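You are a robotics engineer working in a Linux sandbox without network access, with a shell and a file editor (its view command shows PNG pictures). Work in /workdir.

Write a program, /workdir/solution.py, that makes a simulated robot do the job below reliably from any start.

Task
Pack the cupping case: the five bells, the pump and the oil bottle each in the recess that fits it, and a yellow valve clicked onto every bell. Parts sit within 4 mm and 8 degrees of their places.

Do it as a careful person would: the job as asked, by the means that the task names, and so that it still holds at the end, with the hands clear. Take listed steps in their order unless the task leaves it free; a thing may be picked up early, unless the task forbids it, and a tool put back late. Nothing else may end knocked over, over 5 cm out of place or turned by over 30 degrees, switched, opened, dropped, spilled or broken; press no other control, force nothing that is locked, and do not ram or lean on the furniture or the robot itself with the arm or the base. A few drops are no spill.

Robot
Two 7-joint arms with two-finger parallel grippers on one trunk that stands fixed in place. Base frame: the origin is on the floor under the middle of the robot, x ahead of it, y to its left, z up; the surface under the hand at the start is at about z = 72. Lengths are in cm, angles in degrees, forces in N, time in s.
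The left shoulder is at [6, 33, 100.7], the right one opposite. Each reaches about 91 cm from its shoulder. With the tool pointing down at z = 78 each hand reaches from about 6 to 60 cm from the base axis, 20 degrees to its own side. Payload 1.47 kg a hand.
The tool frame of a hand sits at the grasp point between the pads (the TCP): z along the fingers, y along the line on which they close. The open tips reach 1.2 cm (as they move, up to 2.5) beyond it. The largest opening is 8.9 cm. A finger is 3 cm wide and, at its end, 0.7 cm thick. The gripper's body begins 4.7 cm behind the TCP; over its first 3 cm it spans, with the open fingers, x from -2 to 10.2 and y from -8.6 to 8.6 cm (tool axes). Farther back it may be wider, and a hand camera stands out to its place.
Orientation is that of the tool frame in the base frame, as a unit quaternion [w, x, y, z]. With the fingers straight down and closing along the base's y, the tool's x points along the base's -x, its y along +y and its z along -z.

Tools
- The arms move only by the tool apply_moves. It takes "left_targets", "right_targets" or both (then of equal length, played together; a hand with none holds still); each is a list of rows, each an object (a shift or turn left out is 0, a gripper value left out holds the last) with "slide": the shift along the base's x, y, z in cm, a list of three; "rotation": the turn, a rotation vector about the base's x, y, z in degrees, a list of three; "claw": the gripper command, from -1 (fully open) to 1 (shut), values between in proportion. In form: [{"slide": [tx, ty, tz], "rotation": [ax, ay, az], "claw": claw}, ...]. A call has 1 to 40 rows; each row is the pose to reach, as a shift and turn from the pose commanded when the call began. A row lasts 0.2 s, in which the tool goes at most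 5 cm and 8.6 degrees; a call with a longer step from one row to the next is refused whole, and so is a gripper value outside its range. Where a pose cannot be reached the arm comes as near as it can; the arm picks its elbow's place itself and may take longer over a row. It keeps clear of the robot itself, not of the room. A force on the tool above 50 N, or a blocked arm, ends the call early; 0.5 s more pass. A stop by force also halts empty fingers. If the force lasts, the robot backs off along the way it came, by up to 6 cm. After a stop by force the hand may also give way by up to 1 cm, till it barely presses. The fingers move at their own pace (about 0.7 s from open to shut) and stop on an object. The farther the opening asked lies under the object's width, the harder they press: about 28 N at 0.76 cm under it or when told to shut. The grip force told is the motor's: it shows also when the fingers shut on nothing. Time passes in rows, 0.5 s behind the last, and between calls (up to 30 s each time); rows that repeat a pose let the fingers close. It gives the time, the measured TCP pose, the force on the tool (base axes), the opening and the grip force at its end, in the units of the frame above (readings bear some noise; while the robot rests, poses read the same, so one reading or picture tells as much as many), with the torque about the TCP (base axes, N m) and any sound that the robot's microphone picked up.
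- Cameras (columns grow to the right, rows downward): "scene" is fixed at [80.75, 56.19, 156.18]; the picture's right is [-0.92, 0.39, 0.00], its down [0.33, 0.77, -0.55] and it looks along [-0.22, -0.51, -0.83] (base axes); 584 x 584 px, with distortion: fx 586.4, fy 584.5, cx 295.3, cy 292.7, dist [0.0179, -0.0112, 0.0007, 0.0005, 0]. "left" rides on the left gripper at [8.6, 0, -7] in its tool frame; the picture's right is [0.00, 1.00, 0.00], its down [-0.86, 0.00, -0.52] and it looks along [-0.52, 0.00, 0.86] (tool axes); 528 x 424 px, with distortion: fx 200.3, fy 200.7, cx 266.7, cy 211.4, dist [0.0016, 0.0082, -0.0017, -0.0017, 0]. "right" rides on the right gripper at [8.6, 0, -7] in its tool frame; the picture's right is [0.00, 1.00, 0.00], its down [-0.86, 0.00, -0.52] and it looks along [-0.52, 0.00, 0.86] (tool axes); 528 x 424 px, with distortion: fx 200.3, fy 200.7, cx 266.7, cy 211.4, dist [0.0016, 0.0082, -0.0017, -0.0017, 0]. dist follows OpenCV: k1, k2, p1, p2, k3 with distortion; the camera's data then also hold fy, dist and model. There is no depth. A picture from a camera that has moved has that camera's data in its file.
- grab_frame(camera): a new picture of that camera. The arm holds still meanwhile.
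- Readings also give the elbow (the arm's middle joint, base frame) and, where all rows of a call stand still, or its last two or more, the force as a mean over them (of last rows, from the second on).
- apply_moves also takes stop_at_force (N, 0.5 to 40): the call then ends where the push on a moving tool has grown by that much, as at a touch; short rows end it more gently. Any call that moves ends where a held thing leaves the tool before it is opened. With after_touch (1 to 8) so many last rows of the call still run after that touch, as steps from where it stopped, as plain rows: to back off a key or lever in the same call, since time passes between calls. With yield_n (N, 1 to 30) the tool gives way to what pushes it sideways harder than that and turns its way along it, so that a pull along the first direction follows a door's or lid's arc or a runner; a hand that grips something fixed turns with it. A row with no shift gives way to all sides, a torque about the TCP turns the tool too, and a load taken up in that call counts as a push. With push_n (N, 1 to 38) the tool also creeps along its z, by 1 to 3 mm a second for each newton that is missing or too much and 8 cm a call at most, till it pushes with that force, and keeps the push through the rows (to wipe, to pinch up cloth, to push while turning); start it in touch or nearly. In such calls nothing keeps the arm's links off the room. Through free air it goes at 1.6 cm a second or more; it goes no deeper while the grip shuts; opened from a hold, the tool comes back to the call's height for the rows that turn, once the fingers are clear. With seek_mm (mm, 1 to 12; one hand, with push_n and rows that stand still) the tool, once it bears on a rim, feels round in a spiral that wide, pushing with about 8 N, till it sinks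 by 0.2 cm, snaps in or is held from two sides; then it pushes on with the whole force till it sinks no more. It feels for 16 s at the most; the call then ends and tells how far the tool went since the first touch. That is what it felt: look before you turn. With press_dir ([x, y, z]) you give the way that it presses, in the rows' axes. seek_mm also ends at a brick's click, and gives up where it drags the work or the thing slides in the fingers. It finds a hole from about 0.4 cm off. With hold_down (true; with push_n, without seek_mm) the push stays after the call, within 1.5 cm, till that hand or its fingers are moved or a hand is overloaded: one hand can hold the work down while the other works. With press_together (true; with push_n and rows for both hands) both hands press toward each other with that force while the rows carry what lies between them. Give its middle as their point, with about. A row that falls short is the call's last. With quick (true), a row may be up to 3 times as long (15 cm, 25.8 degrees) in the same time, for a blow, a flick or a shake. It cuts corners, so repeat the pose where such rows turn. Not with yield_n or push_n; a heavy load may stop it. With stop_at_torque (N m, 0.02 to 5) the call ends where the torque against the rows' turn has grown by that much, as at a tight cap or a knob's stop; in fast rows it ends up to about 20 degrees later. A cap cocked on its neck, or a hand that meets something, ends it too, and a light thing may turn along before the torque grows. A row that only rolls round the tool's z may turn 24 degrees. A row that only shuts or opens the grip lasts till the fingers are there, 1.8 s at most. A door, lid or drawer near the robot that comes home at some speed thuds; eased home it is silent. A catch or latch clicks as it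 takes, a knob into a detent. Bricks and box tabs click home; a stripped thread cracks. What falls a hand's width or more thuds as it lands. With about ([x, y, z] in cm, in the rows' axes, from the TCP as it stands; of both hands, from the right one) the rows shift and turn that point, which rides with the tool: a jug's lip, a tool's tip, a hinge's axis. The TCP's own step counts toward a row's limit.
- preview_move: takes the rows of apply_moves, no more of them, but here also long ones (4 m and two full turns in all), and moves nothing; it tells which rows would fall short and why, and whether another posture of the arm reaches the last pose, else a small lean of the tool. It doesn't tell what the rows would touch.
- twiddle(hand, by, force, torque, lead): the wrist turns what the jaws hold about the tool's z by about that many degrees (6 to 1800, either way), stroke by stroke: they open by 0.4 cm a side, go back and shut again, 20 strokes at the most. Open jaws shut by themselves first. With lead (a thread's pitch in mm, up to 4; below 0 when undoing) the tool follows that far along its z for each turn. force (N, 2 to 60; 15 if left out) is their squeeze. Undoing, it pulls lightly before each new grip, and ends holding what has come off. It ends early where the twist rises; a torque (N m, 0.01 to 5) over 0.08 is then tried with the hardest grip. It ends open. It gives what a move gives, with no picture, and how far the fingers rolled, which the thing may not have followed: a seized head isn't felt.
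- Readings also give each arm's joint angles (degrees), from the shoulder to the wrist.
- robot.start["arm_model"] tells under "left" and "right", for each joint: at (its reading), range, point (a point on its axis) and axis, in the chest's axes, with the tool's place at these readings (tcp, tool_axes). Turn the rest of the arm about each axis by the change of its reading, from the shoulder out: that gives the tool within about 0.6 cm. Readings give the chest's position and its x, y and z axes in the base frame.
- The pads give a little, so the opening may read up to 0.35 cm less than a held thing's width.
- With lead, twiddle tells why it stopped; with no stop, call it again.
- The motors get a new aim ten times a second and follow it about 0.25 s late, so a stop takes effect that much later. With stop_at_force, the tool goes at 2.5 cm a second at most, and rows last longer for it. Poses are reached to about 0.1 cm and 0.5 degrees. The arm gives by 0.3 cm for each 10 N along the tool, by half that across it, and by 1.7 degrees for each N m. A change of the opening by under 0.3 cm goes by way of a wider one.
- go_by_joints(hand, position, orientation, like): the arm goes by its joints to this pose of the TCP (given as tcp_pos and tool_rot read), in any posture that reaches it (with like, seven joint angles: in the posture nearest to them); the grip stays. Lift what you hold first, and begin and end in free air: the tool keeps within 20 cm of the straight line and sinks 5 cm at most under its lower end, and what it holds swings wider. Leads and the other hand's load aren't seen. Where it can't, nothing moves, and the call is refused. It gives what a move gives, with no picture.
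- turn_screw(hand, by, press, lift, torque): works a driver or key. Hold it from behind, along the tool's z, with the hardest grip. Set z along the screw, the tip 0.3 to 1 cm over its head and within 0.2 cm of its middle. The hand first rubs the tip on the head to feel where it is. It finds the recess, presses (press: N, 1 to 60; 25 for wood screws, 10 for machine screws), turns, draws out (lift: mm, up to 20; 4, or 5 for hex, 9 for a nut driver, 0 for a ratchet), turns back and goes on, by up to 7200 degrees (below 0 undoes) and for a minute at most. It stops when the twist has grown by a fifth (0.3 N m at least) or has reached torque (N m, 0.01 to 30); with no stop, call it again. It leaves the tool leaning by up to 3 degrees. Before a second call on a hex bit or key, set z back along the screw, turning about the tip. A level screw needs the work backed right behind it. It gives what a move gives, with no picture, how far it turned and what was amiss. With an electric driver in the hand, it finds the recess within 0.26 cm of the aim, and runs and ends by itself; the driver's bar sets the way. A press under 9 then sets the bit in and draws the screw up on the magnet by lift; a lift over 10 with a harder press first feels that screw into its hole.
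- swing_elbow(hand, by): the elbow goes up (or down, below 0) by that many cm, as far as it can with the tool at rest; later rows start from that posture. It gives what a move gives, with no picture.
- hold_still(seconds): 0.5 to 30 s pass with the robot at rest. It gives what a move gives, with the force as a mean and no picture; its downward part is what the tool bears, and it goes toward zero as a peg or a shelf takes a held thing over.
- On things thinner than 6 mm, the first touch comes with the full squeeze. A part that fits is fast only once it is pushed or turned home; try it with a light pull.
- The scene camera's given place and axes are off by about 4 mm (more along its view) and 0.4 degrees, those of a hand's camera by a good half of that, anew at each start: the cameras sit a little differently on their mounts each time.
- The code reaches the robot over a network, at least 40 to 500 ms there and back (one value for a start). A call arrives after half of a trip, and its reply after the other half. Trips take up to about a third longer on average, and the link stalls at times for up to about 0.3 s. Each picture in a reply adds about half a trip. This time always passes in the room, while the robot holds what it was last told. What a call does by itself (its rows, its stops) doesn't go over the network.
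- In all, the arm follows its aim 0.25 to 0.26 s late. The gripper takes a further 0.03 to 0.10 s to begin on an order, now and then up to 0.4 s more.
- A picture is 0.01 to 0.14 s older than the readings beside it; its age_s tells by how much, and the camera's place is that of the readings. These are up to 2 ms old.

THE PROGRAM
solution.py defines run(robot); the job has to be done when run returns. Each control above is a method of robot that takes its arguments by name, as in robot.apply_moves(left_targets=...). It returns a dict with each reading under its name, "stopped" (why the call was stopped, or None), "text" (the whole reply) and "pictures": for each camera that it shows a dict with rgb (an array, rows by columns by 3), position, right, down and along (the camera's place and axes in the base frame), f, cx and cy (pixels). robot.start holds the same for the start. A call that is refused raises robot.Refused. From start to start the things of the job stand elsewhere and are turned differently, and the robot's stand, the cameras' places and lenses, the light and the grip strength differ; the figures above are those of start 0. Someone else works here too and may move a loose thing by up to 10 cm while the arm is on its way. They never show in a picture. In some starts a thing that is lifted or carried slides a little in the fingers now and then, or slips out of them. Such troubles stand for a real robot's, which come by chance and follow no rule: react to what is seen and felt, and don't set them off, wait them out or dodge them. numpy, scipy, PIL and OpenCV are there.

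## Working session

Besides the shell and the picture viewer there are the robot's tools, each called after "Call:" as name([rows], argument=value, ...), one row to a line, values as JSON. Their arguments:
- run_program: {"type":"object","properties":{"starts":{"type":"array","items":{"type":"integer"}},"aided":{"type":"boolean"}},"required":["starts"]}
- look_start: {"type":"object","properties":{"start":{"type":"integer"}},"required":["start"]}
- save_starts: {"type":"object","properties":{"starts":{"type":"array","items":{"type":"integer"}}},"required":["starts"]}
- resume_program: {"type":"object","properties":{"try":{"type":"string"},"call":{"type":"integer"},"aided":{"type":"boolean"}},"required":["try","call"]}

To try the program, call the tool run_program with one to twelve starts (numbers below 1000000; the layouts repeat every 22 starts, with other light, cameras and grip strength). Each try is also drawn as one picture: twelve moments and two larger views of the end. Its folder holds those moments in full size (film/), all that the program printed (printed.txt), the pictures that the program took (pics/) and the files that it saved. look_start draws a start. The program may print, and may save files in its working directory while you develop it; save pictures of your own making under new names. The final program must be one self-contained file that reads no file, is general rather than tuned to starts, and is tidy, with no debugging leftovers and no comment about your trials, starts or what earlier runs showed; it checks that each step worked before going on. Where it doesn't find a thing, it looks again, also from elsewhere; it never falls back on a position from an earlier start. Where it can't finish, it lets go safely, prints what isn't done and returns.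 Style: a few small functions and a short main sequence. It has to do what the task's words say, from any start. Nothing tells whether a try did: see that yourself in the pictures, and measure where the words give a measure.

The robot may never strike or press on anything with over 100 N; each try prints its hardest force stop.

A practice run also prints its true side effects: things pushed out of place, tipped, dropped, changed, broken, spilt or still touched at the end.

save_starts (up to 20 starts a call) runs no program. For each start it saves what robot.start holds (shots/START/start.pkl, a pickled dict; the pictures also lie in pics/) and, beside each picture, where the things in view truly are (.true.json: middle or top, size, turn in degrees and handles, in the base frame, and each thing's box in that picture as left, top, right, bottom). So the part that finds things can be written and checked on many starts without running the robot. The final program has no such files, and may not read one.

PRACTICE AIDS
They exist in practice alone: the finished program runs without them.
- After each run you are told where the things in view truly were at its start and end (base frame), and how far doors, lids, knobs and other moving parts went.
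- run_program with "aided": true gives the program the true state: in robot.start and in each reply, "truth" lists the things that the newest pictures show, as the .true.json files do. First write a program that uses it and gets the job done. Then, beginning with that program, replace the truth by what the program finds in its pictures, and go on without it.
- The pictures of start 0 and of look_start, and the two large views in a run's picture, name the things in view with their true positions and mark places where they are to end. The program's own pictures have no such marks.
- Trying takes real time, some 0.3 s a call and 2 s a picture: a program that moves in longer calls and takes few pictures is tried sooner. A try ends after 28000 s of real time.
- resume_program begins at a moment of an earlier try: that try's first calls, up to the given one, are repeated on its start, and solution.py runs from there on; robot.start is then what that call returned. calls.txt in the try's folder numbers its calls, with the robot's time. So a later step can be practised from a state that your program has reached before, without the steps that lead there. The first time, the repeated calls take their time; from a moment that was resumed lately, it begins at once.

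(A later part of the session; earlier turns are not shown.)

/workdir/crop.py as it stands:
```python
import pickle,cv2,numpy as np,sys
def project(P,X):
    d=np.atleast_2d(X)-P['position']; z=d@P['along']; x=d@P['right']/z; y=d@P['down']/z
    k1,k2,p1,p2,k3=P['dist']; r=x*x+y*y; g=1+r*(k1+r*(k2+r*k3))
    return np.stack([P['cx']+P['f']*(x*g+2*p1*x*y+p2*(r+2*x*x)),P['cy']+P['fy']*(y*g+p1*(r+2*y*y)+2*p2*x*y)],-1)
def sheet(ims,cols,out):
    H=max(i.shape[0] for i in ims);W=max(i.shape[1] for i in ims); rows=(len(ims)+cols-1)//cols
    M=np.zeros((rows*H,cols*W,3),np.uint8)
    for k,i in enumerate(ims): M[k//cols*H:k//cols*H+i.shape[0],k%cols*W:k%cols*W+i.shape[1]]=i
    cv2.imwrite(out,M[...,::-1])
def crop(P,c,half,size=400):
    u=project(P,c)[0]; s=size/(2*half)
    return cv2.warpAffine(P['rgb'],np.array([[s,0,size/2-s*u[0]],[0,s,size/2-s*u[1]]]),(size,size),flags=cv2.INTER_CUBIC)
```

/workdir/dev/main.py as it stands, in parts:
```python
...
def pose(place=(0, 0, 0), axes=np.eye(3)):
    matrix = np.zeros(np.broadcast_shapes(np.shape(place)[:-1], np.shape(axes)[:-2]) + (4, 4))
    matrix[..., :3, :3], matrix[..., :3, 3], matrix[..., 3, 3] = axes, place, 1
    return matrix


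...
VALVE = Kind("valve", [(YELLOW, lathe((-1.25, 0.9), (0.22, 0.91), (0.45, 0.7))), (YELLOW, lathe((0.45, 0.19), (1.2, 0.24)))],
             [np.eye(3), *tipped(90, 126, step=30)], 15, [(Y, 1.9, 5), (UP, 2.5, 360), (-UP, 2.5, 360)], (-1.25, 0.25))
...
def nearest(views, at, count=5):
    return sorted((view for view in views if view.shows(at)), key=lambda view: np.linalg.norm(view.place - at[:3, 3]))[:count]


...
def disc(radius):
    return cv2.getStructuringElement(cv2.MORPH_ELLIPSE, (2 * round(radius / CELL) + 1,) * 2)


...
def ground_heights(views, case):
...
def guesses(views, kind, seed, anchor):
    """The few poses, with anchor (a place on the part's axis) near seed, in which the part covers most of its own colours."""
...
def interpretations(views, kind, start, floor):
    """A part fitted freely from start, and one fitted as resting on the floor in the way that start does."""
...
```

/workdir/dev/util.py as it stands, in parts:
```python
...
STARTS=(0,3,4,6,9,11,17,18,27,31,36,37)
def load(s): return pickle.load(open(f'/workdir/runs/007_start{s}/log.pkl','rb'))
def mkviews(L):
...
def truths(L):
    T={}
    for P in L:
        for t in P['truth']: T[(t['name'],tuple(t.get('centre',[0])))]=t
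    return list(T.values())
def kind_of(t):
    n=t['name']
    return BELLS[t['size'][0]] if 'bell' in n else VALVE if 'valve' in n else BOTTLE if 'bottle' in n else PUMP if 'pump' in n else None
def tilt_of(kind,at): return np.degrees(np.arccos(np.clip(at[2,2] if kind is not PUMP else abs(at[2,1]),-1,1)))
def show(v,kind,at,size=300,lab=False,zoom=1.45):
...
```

View /workdir/v/m1.png

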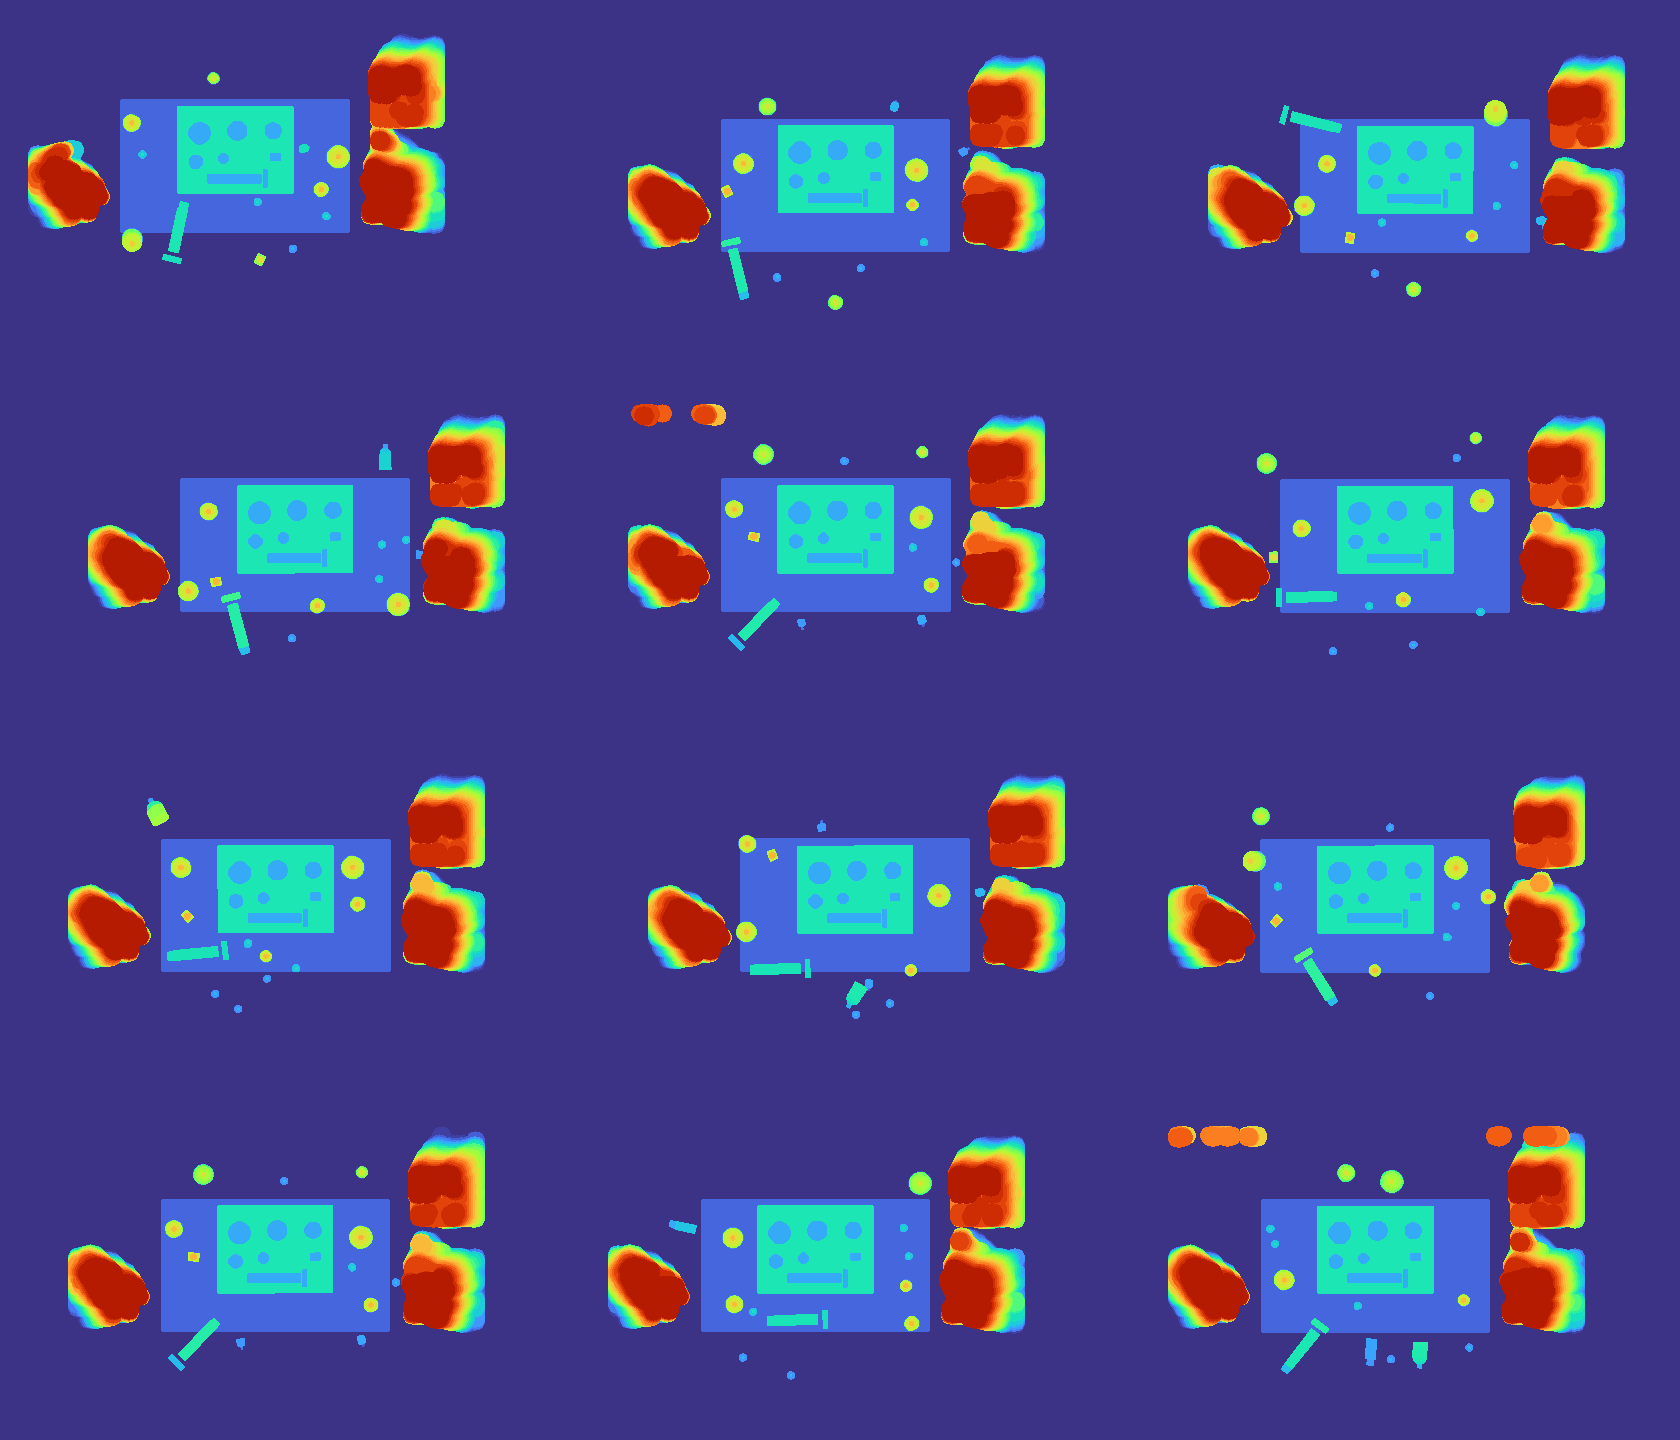

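```bash
cd /workdir && cat runs/007_start36/solution.py; cat runs/006_start1/solution.py | head -60; grep -v "^   corr" runs/006_start1/printed.txt | cut -c1-230 | tail -40
```

```text
import sys; sys.path.insert(0,'/workdir')
from lib import *
def run(robot):
    t0=time.time()
    b=B(robot); T=list(robot.start['truth'])
    for h in SG:
        p,R=b.cmd[h]
        if p[2]<98: b.move(h,[p[0],p[1],98],quiet=True)
        b.joints(h,[40,SG[h]*40,100],frame(0,10),like=[0,-30,0,145,0,45,0])
    T+=b.pic('scene','scene')['truth']
    case=np.array((things(T,'case')+[dict(centre=[67.5,1,74])])[0]['centre'])
    for h in SG:
        s=SG[h]
        for x,y,z,daz,tilt in [(-22,26,93,0,25),(3,26,91,0,35),(6,4,90,0,35),(-6,0,86,60,15),(-6,0,86,-60,15),(-24,2,92,0,25)]:
            p=case+[x,s*y,0]; p[2]=z
            b.move(h,p,frame(radial(h,p)+daz,tilt),quiet=True,hold=1); T+=b.pic(h,'survey')['truth']
        done=[]
        for t in sorted(T,key=lambda t:t['centre'][0]):
            if not any(k in t['name'] for k in ('bell','valve','pump','bottle')): continue
            c=np.array(t['centre'])
            if (c[1]>0)!=(s>0) or any(np.linalg.norm(c-d)<9 for d in done): continue
            done.append(c)
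            d=np.hypot(c[1]-33*s,c[0]-6); R=frame(radial(h,c),np.interp(d,[35,45,75,85],[10,30,30,45]))
            for side in (-4,4):
                p=c+R[:,1]*side-R[:,0]*(2+max(0,d-78)); p[2]=85
                b.move(h,p,R,quiet=True,hold=1); P=b.pic(h,'close'); P['about']=c
        b.move(h,[70,s*20,90],quiet=True)
        b.move(h,[40,s*40,100],frame(0,10),quiet=True)
    b.save(); print('real',time.time()-t0,len(b.log))
import sys; sys.path.insert(0,'/workdir')
from lib import *
def run(robot):
    b=B(robot); T=robot.start['truth']
    for h in SG: b.joints(h,[45,SG[h]*33,100],frame(0,20))
    case=np.array(things(T,'case')[0]['centre'])
    h='right'
    for key,vi in (('small c',2),('largest',4)):
        c=np.array(things(T,key)[0]['centre']); tilt=30
        R=frame(radial(h,c),tilt); g=c.copy(); g[2]=72.9+4.9
        b.move(h,g+up(8),R); exact(b,h,g); b.pic(h,'pre'); grip(b,h,0); b.pic(h,'held')
        rel(b,h,up(8)); truth(b,h,key)
        t=case+[*REC[key],0]; t[2]=75.4+4.9+.5; R=frame(radial(h,t),tilt)
        b.move(h,t+up(5),R); exact(b,h,t); truth(b,h,key)
        rel(b,h,up(-3),step=.3,stop_at_force=5); truth(b,h,key)
        b.move(h,b.cmd[h][0],claw=-1); rel(b,h,up(8)); truth(b,h,key)
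        c=np.array(things(T,'valve')[vi]['centre']); R=frame(radial(h,c),tilt); g=c.copy(); g[2]=72.9+3.1
        b.move(h,g+up(10),R,claw=claw(4)); exact(b,h,g); b.pic(h,'pre'); grip(b,h,0); b.pic(h,'held')
        rel(b,h,up(12)); truth(b,h,'valve')
        t[2]=74+6.4+3.1+.3; R=frame(radial(h,t),tilt)
        b.move(h,t+up(3),R); exact(b,h,t); truth(b,h,'valve')
        rel(b,h,up(-3),step=.2,stop_at_force=4); truth(b,h,'valve')
        for k in range(8):
            rel(b,h,up(-.15),hold=2)
            if abs(b.r[h+'_ft_force'][2])>25: break
        truth(b,h,'valve')
        b.move(h,b.cmd[h][0],claw=claw(4)); rel(b,h,up(8),claw=-1); truth(b,h,'valve')
    b.save()
move right 62.0 [64.48 20.99 82.47] err [0.03 0.06 0.64] [ 0.38 -0.36  0.05] F [-1.2, -1.6, 7.7] w 1.87 28.0 None [ 34  59  13  64 -19  28  10] ["right joints allow a turn about the tool's z of: [200.0, -200.0]", 'heard: snap']
TRUTH [('cupping v', [41.7, 14.6, 73.2], -17.0, 0), ('cupping v', [50.2, 6.3, 74.1], 85.0, 0), ('cupping v', [64.5, 21.0, 80.7], -46.0, 0), ('cupping v', [44.5, 19.8, 72.9], -87.0, 90), ('cupping v', [61.6, -6.7, 74.1], 117.0, 0)]
move right 64.1 [64.46 20.97 82.45] err [0.01 0.04 0.62] [ 0.34 -0.26  0.06] F [-0.3, 0.3, 0.2] w 3.99 0.0 None [ 34  59  13  65 -19  28  10] ["right joints allow a turn about the tool's z of: [190.0, -200.0]"]
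move right 65.4 [64.39 20.91 90.05] err [-0.06 -0.02  0.22] [ 0.34 -0.26  0.06] F [0.2, 0.0, -0.1] w 8.89 0.1 None [ 34  52  15  63 -18  36   9] ["right joints allow a turn about the tool's z of: [190.0, -200.0]"]
TRUTH [('cupping v', [41.7, 14.6, 73.2], -17.0, 0), ('cupping v', [50.2, 6.3, 74.1], 85.0, 0), ('cupping v', [64.5, 21.0, 80.7], -46.0, 0), ('cupping v', [44.5, 19.8, 72.9], -87.0, 90), ('cupping v', [61.6, -6.7, 74.1], 117.0, 0)]
move right 69.2 [ 64.33 -15.12  85.86] err [0.13 0.38 0.06] [ 0.03 -0.23  0.17] F [-1.1, -0.5, 0.4] w 8.89 0.1 None [  8  21   8 122 -14   7  11] ["right joints allow a turn about the tool's z of: [220.0, -220.0]"]
move right 70.5 [ 64.29 -15.27  77.66] err [ 0.09  0.23 -0.14] [-0.   -0.24  0.28] F [0.4, 0.4, 0.1] w 8.89 0.0 None [ 14  32   0 121 -16  -4  14] ["right joints allow a turn about the tool's z of: [230.0, -230.0]"]
move right 75.8 [ 64.19 -15.51  77.77] err [ 0.07 -0.01 -0.12] [ 0.03 -0.23  0.17] F [0.6, -0.2, 0.5] w 5.68 27.1 None [ 14  32   0 122 -16  -4  14] ["right joints allow a turn about the tool's z of: [230.0, -230.0]"]
move right 77.5 [ 63.95 -15.18  86.12] err [-0.17  0.32  0.23] [ 0.03 -0.23  0.17] F [0.9, -0.4, -0.2] w 5.68 27.5 None [  8  20   8 123 -14   7  11] ["right joints allow a turn about the tool's z of: [220.0, -220.0]"]
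TRUTH [('largest c', [64.0, -15.2, 84.4], -9.0, 0)]
move right 80.7 [71.48 19.33 85.88] err [-0.17 -0.6   0.08] [ 0.29 -0.24 -0.37] F [-0.6, -0.5, 0.9] w 5.68 27.4 None [ 37  80  13  19 -14  51   3] ['right hand out of reach, approached as far as the arm can: row 10 (row 10: the ar
move right 82.0 [71.46 19.26 80.55] err [-0.19 -0.67 -0.25] [ 0.29 -0.24 -0.37] F [0.1, 0.4, -0.6] w 5.68 28.0 None [37 80  6 28 -7 42  2] ["right joints allow a turn about the tool's z of: [180.0, -180.0]"]
TRUTH [('largest c', [71.4, 19.5, 79.0], 12.0, 0)]
move right 86.1 [71.36 19.38 80.34] err [-0.7  -1.79  2.08] [ 0.4  -0.44 -0.49] F [0.1, 0.1, -0.2] w 5.68 27.2 stopped in row 6 (right hand): the force on the tool changed by as much as was asked; the commanded pose now lies on th
TRUTH [('largest c', [71.4, 19.4, 78.7], 12.0, 1)]
move right 87.8 [71.36 19.38 80.34] err [0. 0. 0.] [0. 0. 0.] F [0.2, -0.3, 0.0] w 8.89 0.1 None [37 78  6 30 -7 41  2] ["right joints allow a turn about the tool's z of: [180.0, -180.0]"]
move right 89.1 [71.16 19.05 88.37] err [-0.2  -0.33  0.03] [-0.1   0.2   0.12] F [-1.8, 0.1, 1.0] w 8.89 0.1 None [37 69  6 34 -7 46  2] ["right joints allow a turn about the tool's z of: [180.0, -180.0]"]
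TRUTH [('largest c', [71.7, 20.0, 77.3], 8.0, 0)]
move right 91.9 [61.83 -6.93 85.91] err [ 0.23 -0.23 -0.09] [-0.15  0.38  0.38] F [0.3, 0.9, 0.2] w 4.0 0.0 None [ 20  22   4 120  -5   8   3] ["right joints allow a turn about the tool's z of: [220.0, -220.0]"]
move right 93.5 [61.66 -6.56 76.54] err [0.06 0.14 0.54] [-0.31  0.94  0.5 ] F [1.1, -0.7, 0.0] w 4.0 0.1 stopped in row 4 (right hand): the force on the tool passed its limit at 50 N (the readings are from after the stop); the co
move right 97.4 [61.56 -6.64 76.  ] err [0.05 0.08 0.13] [0. 0. 0.] F [1.1, -0.2, -0.2] w 1.9 27.4 None [ 24  35   1 119  -7  -4   5] ["right joints allow a turn about the tool's z of: [230.0, -230.0]", 'stops so far: 1, the harde
move right 99.1 [61.61 -6.76 87.84] err [ 0.1  -0.04 -0.03] [-0.05 -0.27 -0.02] F [-0.4, -0.5, 0.2] w 1.9 27.9 None [ 20  19   5 120  -5  12   3] ["right joints allow a turn about the tool's z of: [220.0, -220.0]", 'stops so far: 
TRUTH [('cupping v', [41.7, 14.6, 73.2], -17.0, 0), ('cupping v', [50.2, 6.3, 74.1], 85.0, 0), ('cupping v', [64.5, 21.0, 80.7], -46.0, 0), ('cupping v', [44.5, 19.8, 72.9], -87.0, 90), ('cupping v', [61.6, -6.6, 86.1], 118.0, 0)]
move right 102.5 [71.35 19.39 87.03] err [-0.3  -0.54  0.23] [-0.05 -0.36 -0.35] F [-0.2, 0.6, 0.2] w 1.9 27.4 None [37 76  7 24 -8 50  2] ['right hand out of reach, approached as far as the arm can: row 8 (row 8: the arm is stret
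move right 103.7 [71.34 19.18 83.82] err [-0.31 -0.75  0.02] [-0.19 -0.29 -0.37] F [0.2, 0.4, -1.1] w 1.9 27.2 None [37 74  7 32 -9 44  3] ["right joints allow a turn about the tool's z of: [180.0, -180.0]", 'stops so far: 1, the 
TRUTH [('cupping v', [41.7, 14.6, 73.2], -17.0, 0), ('cupping v', [50.2, 6.3, 74.1], 85.0, 0), ('cupping v', [64.5, 21.0, 80.7], -46.0, 0), ('cupping v', [44.5, 19.8, 72.9], -87.0, 90), ('cupping v', [71.5, 19.5, 82.1], 130.0, 1)]
move right 109.3 [71.44 19.53 83.5 ] err [-0.72 -1.7   2.67] [ 0.13 -0.53 -0.34] F [0.7, 1.2, 1.9] w 1.9 27.7 stopped in row 5 (right hand): the force on the tool changed by as much as was asked; the commanded pose now lies on the
TRUTH [('cupping v', [41.7, 14.6, 73.2], -17.0, 0), ('cupping v', [50.2, 6.3, 74.1], 85.0, 0), ('cupping v', [64.5, 21.0, 80.7], -46.0, 0), ('cupping v', [44.5, 19.8, 72.9], -87.0, 90), ('cupping v', [71.5, 19.6, 81.7], 131.0, 2)]
move right 111.0 [71.37 19.48 83.51] err [-0.07 -0.05  0.16] [-0.15  0.18 -0.11] F [0.3, 1.0, 1.8] w 1.9 28.4 None [38 78  4 26 -6 46  2] ["right joints allow a turn about the tool's z of: [180.0, -180.0]", 'stops so far: 1, the h
move right 112.3 [71.41 19.53 83.5 ] err [-0.03  0.    0.3 ] [-0.07  0.21  0.02] F [-0.3, -0.3, 5.0] w 1.9 28.3 None [38 79  4 25 -6 46  2] ["right joints allow a turn about the tool's z of: [180.0, -180.0]", 'stops so far: 1, the
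move right 113.6 [71.42 19.52 83.5 ] err [-0.02 -0.01  0.45] [0.07 0.14 0.04] F [-0.2, -0.5, 4.9] w 1.9 27.9 None [38 77  5 28 -6 45  2] ["right joints allow a turn about the tool's z of: [180.0, -180.0]", 'stops so far: 1, the ha
move right 115.0 [71.49 19.57 83.49] err [0.05 0.04 0.59] [ 0.13  0.05 -0.08] F [-1.4, -1.2, 6.2] w 1.9 28.4 None [38 79  4 25 -6 46  2] ["right joints allow a turn about the tool's z of: [180.0, -180.0]", 'stops so far: 1, the ha
move right 116.3 [71.52 19.61 83.48] err [0.08 0.08 0.73] [ 0.32 -0.15 -0.03] F [-0.6, 0.0, 6.9] w 1.9 28.0 None [38 79  4 24 -6 46  2] ["right joints allow a turn about the tool's z of: [180.0, -180.0]", 'stops so far: 1, the har
move right 117.6 [71.54 19.61 83.47] err [0.1  0.08 0.87] [ 0.42 -0.12 -0.  ] F [-0.7, 0.3, 7.9] w 1.9 28.7 None [38 79  5 25 -6 46  2] ["right joints allow a turn about the tool's z of: [180.0, -180.0]", 'stops so far: 1, the har
move right 118.9 [71.57 19.61 83.47] err [0.13 0.08 1.02] [ 0.46 -0.22 -0.01] F [-2.3, -0.5, 10.1] w 1.9 28.2 None [38 78  5 26 -6 45  2] ["right joints allow a turn about the tool's z of: [170.0, -180.0]", 'stops so far: 1, the h
move right 120.4 [71.59 19.64 83.47] err [0.15 0.11 1.17] [ 0.57 -0.45 -0.1 ] F [1.3, -1.4, 9.7] w 1.9 28.0 None [38 82  5 19 -6 48  1] ["right joints allow a turn about the tool's z of: [170.0, -170.0]", 'stops so far: 1, the har
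TRUTH [('cupping v', [41.7, 14.6, 73.2], -17.0, 0), ('cupping v', [50.2, 6.3, 74.1], 85.0, 0), ('cupping v', [64.5, 21.0, 80.7], -46.0, 0), ('cupping v', [44.5, 19.8, 72.9], -87.0, 90), ('cupping v', [71.7, 19.7, 81.7], 130.0, 2)]
move right 122.7 [71.56 19.68 83.45] err [0.12 0.15 1.15] [ 0.5  -0.33 -0.02] F [0.9, 0.1, 0.1] w 4.01 0.2 None [38 82  5 18 -6 48  2] ["right joints allow a turn about the tool's z of: [0.0, 0.0]", 'stops so far: 1, the hardest a
move right 124.0 [71.22 19.54 87.18] err [-0.22  0.01 -3.12] [ 0.06  0.26 -0.06] F [-0.2, 0.2, 0.8] w 8.89 0.1 None [38 76  4 24 -5 50  2] ['right hand out of reach, approached as far as the arm can: row 2 (row 2: the arm is stret
TRUTH [('cupping v', [41.7, 14.6, 73.2], -17.0, 0), ('cupping v', [50.2, 6.3, 74.1], 85.0, 0), ('cupping v', [64.5, 21.0, 80.7], -46.0, 0), ('cupping v', [44.5, 19.8, 72.9], -87.0, 90), ('cupping v', [71.6, 19.7, 81.4], 175.0, 21)
```

```bash
cd /workdir/dev && cat > t4.py <<'E'
from util import *
import pickle
res=[]
for s in STARTS:
    L=load(s); V,S,case=mkviews(L); T=[t for t in truths(L) if kind_of(t) is VALVE]
    floor=cv2.erode(ground_heights(S,case),disc(.25))
    for t in T:
        c=np.array(t['centre']); at=pose(c); near=nearest(S,at)
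        close=nearest([v for v in V if v.tag=='close'],at,2)
        d=[np.linalg.norm(v.place-c) for v in close]
        row=[]
        for views in (near,close[:1]+near[:4],close[:1]+near[:2],close):
            if not views: row.append([]); continue
            cs=[]
            for st in guesses(views,VALVE,c+np.random.randn(3)*.15,0): cs+=interpretations(views,VALVE,st,floor)
            row.append([(k%2,tilt_of(VALVE,p.at),p.score,np.linalg.norm(p.at[:3,3]-c)) for k,p in enumerate(cs)])
        res.append((s,t,d,row))
pickle.dump(res,open('valves.pkl','wb'))
E
python3 t4.py; cat > t5.py <<'E'
from util import *
res=pickle.load(open('valves.pkl','rb'))
for extra in (0,.06,.12):
  for m in range(4):
    bad=[]
    for s,t,d,row in res:
        if not row[m]: continue
        b=max(row[m],key=lambda c:c[2]-extra*(1-c[0]))
        if abs(b[1]-t['tilt'])>8 or b[3]>.25:
            ok=[c[2] for c in row[m] if abs(c[1]-t['tilt'])<8 and c[0]]
            bad.append((s,t['tilt'],round(b[1]),round(float(b[2]),2),round(float(max(ok)),2) if ok else None))
    print(extra,m,len(res),bad)
E
python3 t5.py
```

```text
0 0 60 [(3, 0, 8, 0.71, 0.7), (3, 90, 126, 0.54, 0.52), (9, 90, 90, 0.64, 0.64), (9, 90, 114, 0.7, None), (18, 90, 111, 0.58, None), (18, 90, 99, 0.7, 0.57), (31, 90, 90, 0.58, 0.58), (31, 90, 126, 0.63, 0.53)]
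0 1 60 [(0, 0, 12, 0.55, 0.54), (9, 90, 110, 0.65, None), (18, 90, 126, 0.66, None), (18, 90, 99, 0.7, None), (31, 90, 112, 0.59, None)]
0 2 60 [(3, 90, 126, 0.56, None), (6, 86, 0, 0.62, None), (9, 90, 115, 0.6, None), (18, 90, 126, 0.69, 0.55), (18, 90, 103, 0.67, 0.53), (31, 90, 0, 0.63, None), (31, 90, 110, 0.64, None)]
0 3 60 [(0, 0, 1, 0.55, 0.52), (3, 90, 126, 0.52, None), (6, 86, 126, 0.56, None), (9, 90, 0, 0.63, None), (18, 90, 126, 0.52, None), (31, 90, 0, 0.55, None)]
0.06 0 60 [(3, 90, 126, 0.54, 0.52), (9, 90, 90, 0.64, 0.64), (9, 90, 126, 0.65, None), (18, 90, 0, 0.57, None), (18, 90, 0, 0.64, 0.57), (31, 90, 90, 0.58, 0.58), (31, 90, 126, 0.63, 0.53)]
0.06 1 60 [(9, 90, 110, 0.65, None), (18, 90, 126, 0.66, None), (18, 90, 0, 0.66, None), (31, 90, 126, 0.54, None)]
0.06 2 60 [(3, 90, 126, 0.56, None), (6, 86, 0, 0.62, None), (9, 90, 126, 0.56, None), (18, 90, 126, 0.69, 0.55), (18, 90, 103, 0.67, 0.53), (31, 90, 0, 0.63, None), (31, 90, 0, 0.61, None)]
0.06 3 60 [(3, 90, 126, 0.52, None), (6, 86, 126, 0.56, None), (9, 90, 0, 0.63, None), (18, 90, 126, 0.52, None), (31, 90, 0, 0.55, None)]
0.12 0 60 [(3, 90, 126, 0.54, 0.52), (9, 90, 90, 0.64, 0.64), (9, 90, 126, 0.65, None), (18, 90, 0, 0.57, None), (18, 90, 0, 0.64, 0.57), (31, 90, 90, 0.58, 0.58), (31, 90, 126, 0.63, 0.53)]
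0.12 1 60 [(9, 90, 126, 0.58, None), (18, 90, 126, 0.66, None), (18, 90, 0, 0.66, None), (31, 90, 126, 0.54, None)]
0.12 2 60 [(3, 90, 126, 0.56, None), (6, 86, 0, 0.62, None), (9, 90, 126, 0.56, None), (18, 90, 126, 0.69, 0.55), (18, 90, 126, 0.57, 0.53), (31, 90, 0, 0.63, None), (31, 90, 0, 0.61, None)]
0.12 3 60 [(3, 90, 126, 0.52, None), (6, 86, 126, 0.56, None), (9, 90, 0, 0.63, None), (18, 90, 126, 0.52, None), (31, 90, 0, 0.55, None)]
```

```bash
cd /workdir/dev && cat > t7.py <<'E'
from util import *
ims=[]
for s,k in ((9,90),(18,90),(3,90),(3,126)):
    L=load(s); V,S,case=mkviews(L); T=[t for t in truths(L) if kind_of(t) is VALVE and t['tilt']==k]
    floor=cv2.erode(ground_heights(S,case),disc(.25))
    for t in T:
        c=np.array(t['centre']); at=pose(c); near=nearest(S,at)
        views=nearest([v for v in V if v.tag=='close'],at,2)+near[:4]
        t0=time.time(); cs=[]
        for R in VALVE.rests: cs+=interpretations(views,VALVE,pose(c,R),floor)
        cs.sort(key=lambda p:-p.score)
        print(s,t['tilt'],t['yaw'],'%.1f'%(time.time()-t0),[(round(tilt_of(VALVE,p.at)),round(np.degrees(np.arctan2(p.at[1,2],p.at[0,2]))),round(float(p.score),2)) for p in cs[:9]])
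        ims+=[show(v,VALVE,cs[0].at,200,zoom=1.8) for v in views]+[np.zeros((200,200,3),np.uint8)]*(6-len(views))
sheet(ims,6,'/workdir/v/m1.png')
E
python3 t7.py
```

```text
9 90 -82.0 1.0 [(90, -170, 0.76), (90, -171, 0.74), (90, -174, 0.73), (92, -171, 0.7), (92, -170, 0.7), (102, -170, 0.69), (88, -178, 0.65), (90, 13, 0.65), (106, -168, 0.63)]
9 90 -82.0 1.2 [(90, -171, 0.75), (90, -172, 0.74), (90, -174, 0.73), (108, -176, 0.7), (93, -173, 0.69), (91, -170, 0.68), (94, -176, 0.67), (112, -173, 0.66), (90, 12, 0.65)]
18 90 87.0 1.2 [(90, 178, 0.73), (90, 177, 0.73), (93, 179, 0.71), (94, 176, 0.71), (90, 180, 0.7), (94, -180, 0.7), (126, 175, 0.65), (126, 177, 0.64), (106, 178, 0.62)]
18 90 96.0 1.2 [(90, 7, 0.77), (90, 6, 0.76), (90, 5, 0.75), (92, 6, 0.69), (102, 9, 0.68), (92, 4, 0.68), (92, 7, 0.68), (99, 7, 0.67), (0, -64, 0.64)]
3 90 31.0 1.2 [(90, -61, 0.71), (90, -59, 0.71), (90, -58, 0.69), (93, -59, 0.64), (92, -57, 0.62), (94, -62, 0.62), (126, -62, 0.58), (115, -57, 0.58), (108, -60, 0.56)]
3 126 -27.0 1.2 [(126, -12, 0.76), (126, -10, 0.72), (126, -8, 0.71), (127, -9, 0.67), (127, -11, 0.64), (115, -12, 0.6), (27, 160, 0.59), (133, -4, 0.59), (115, -7, 0.57)]
```

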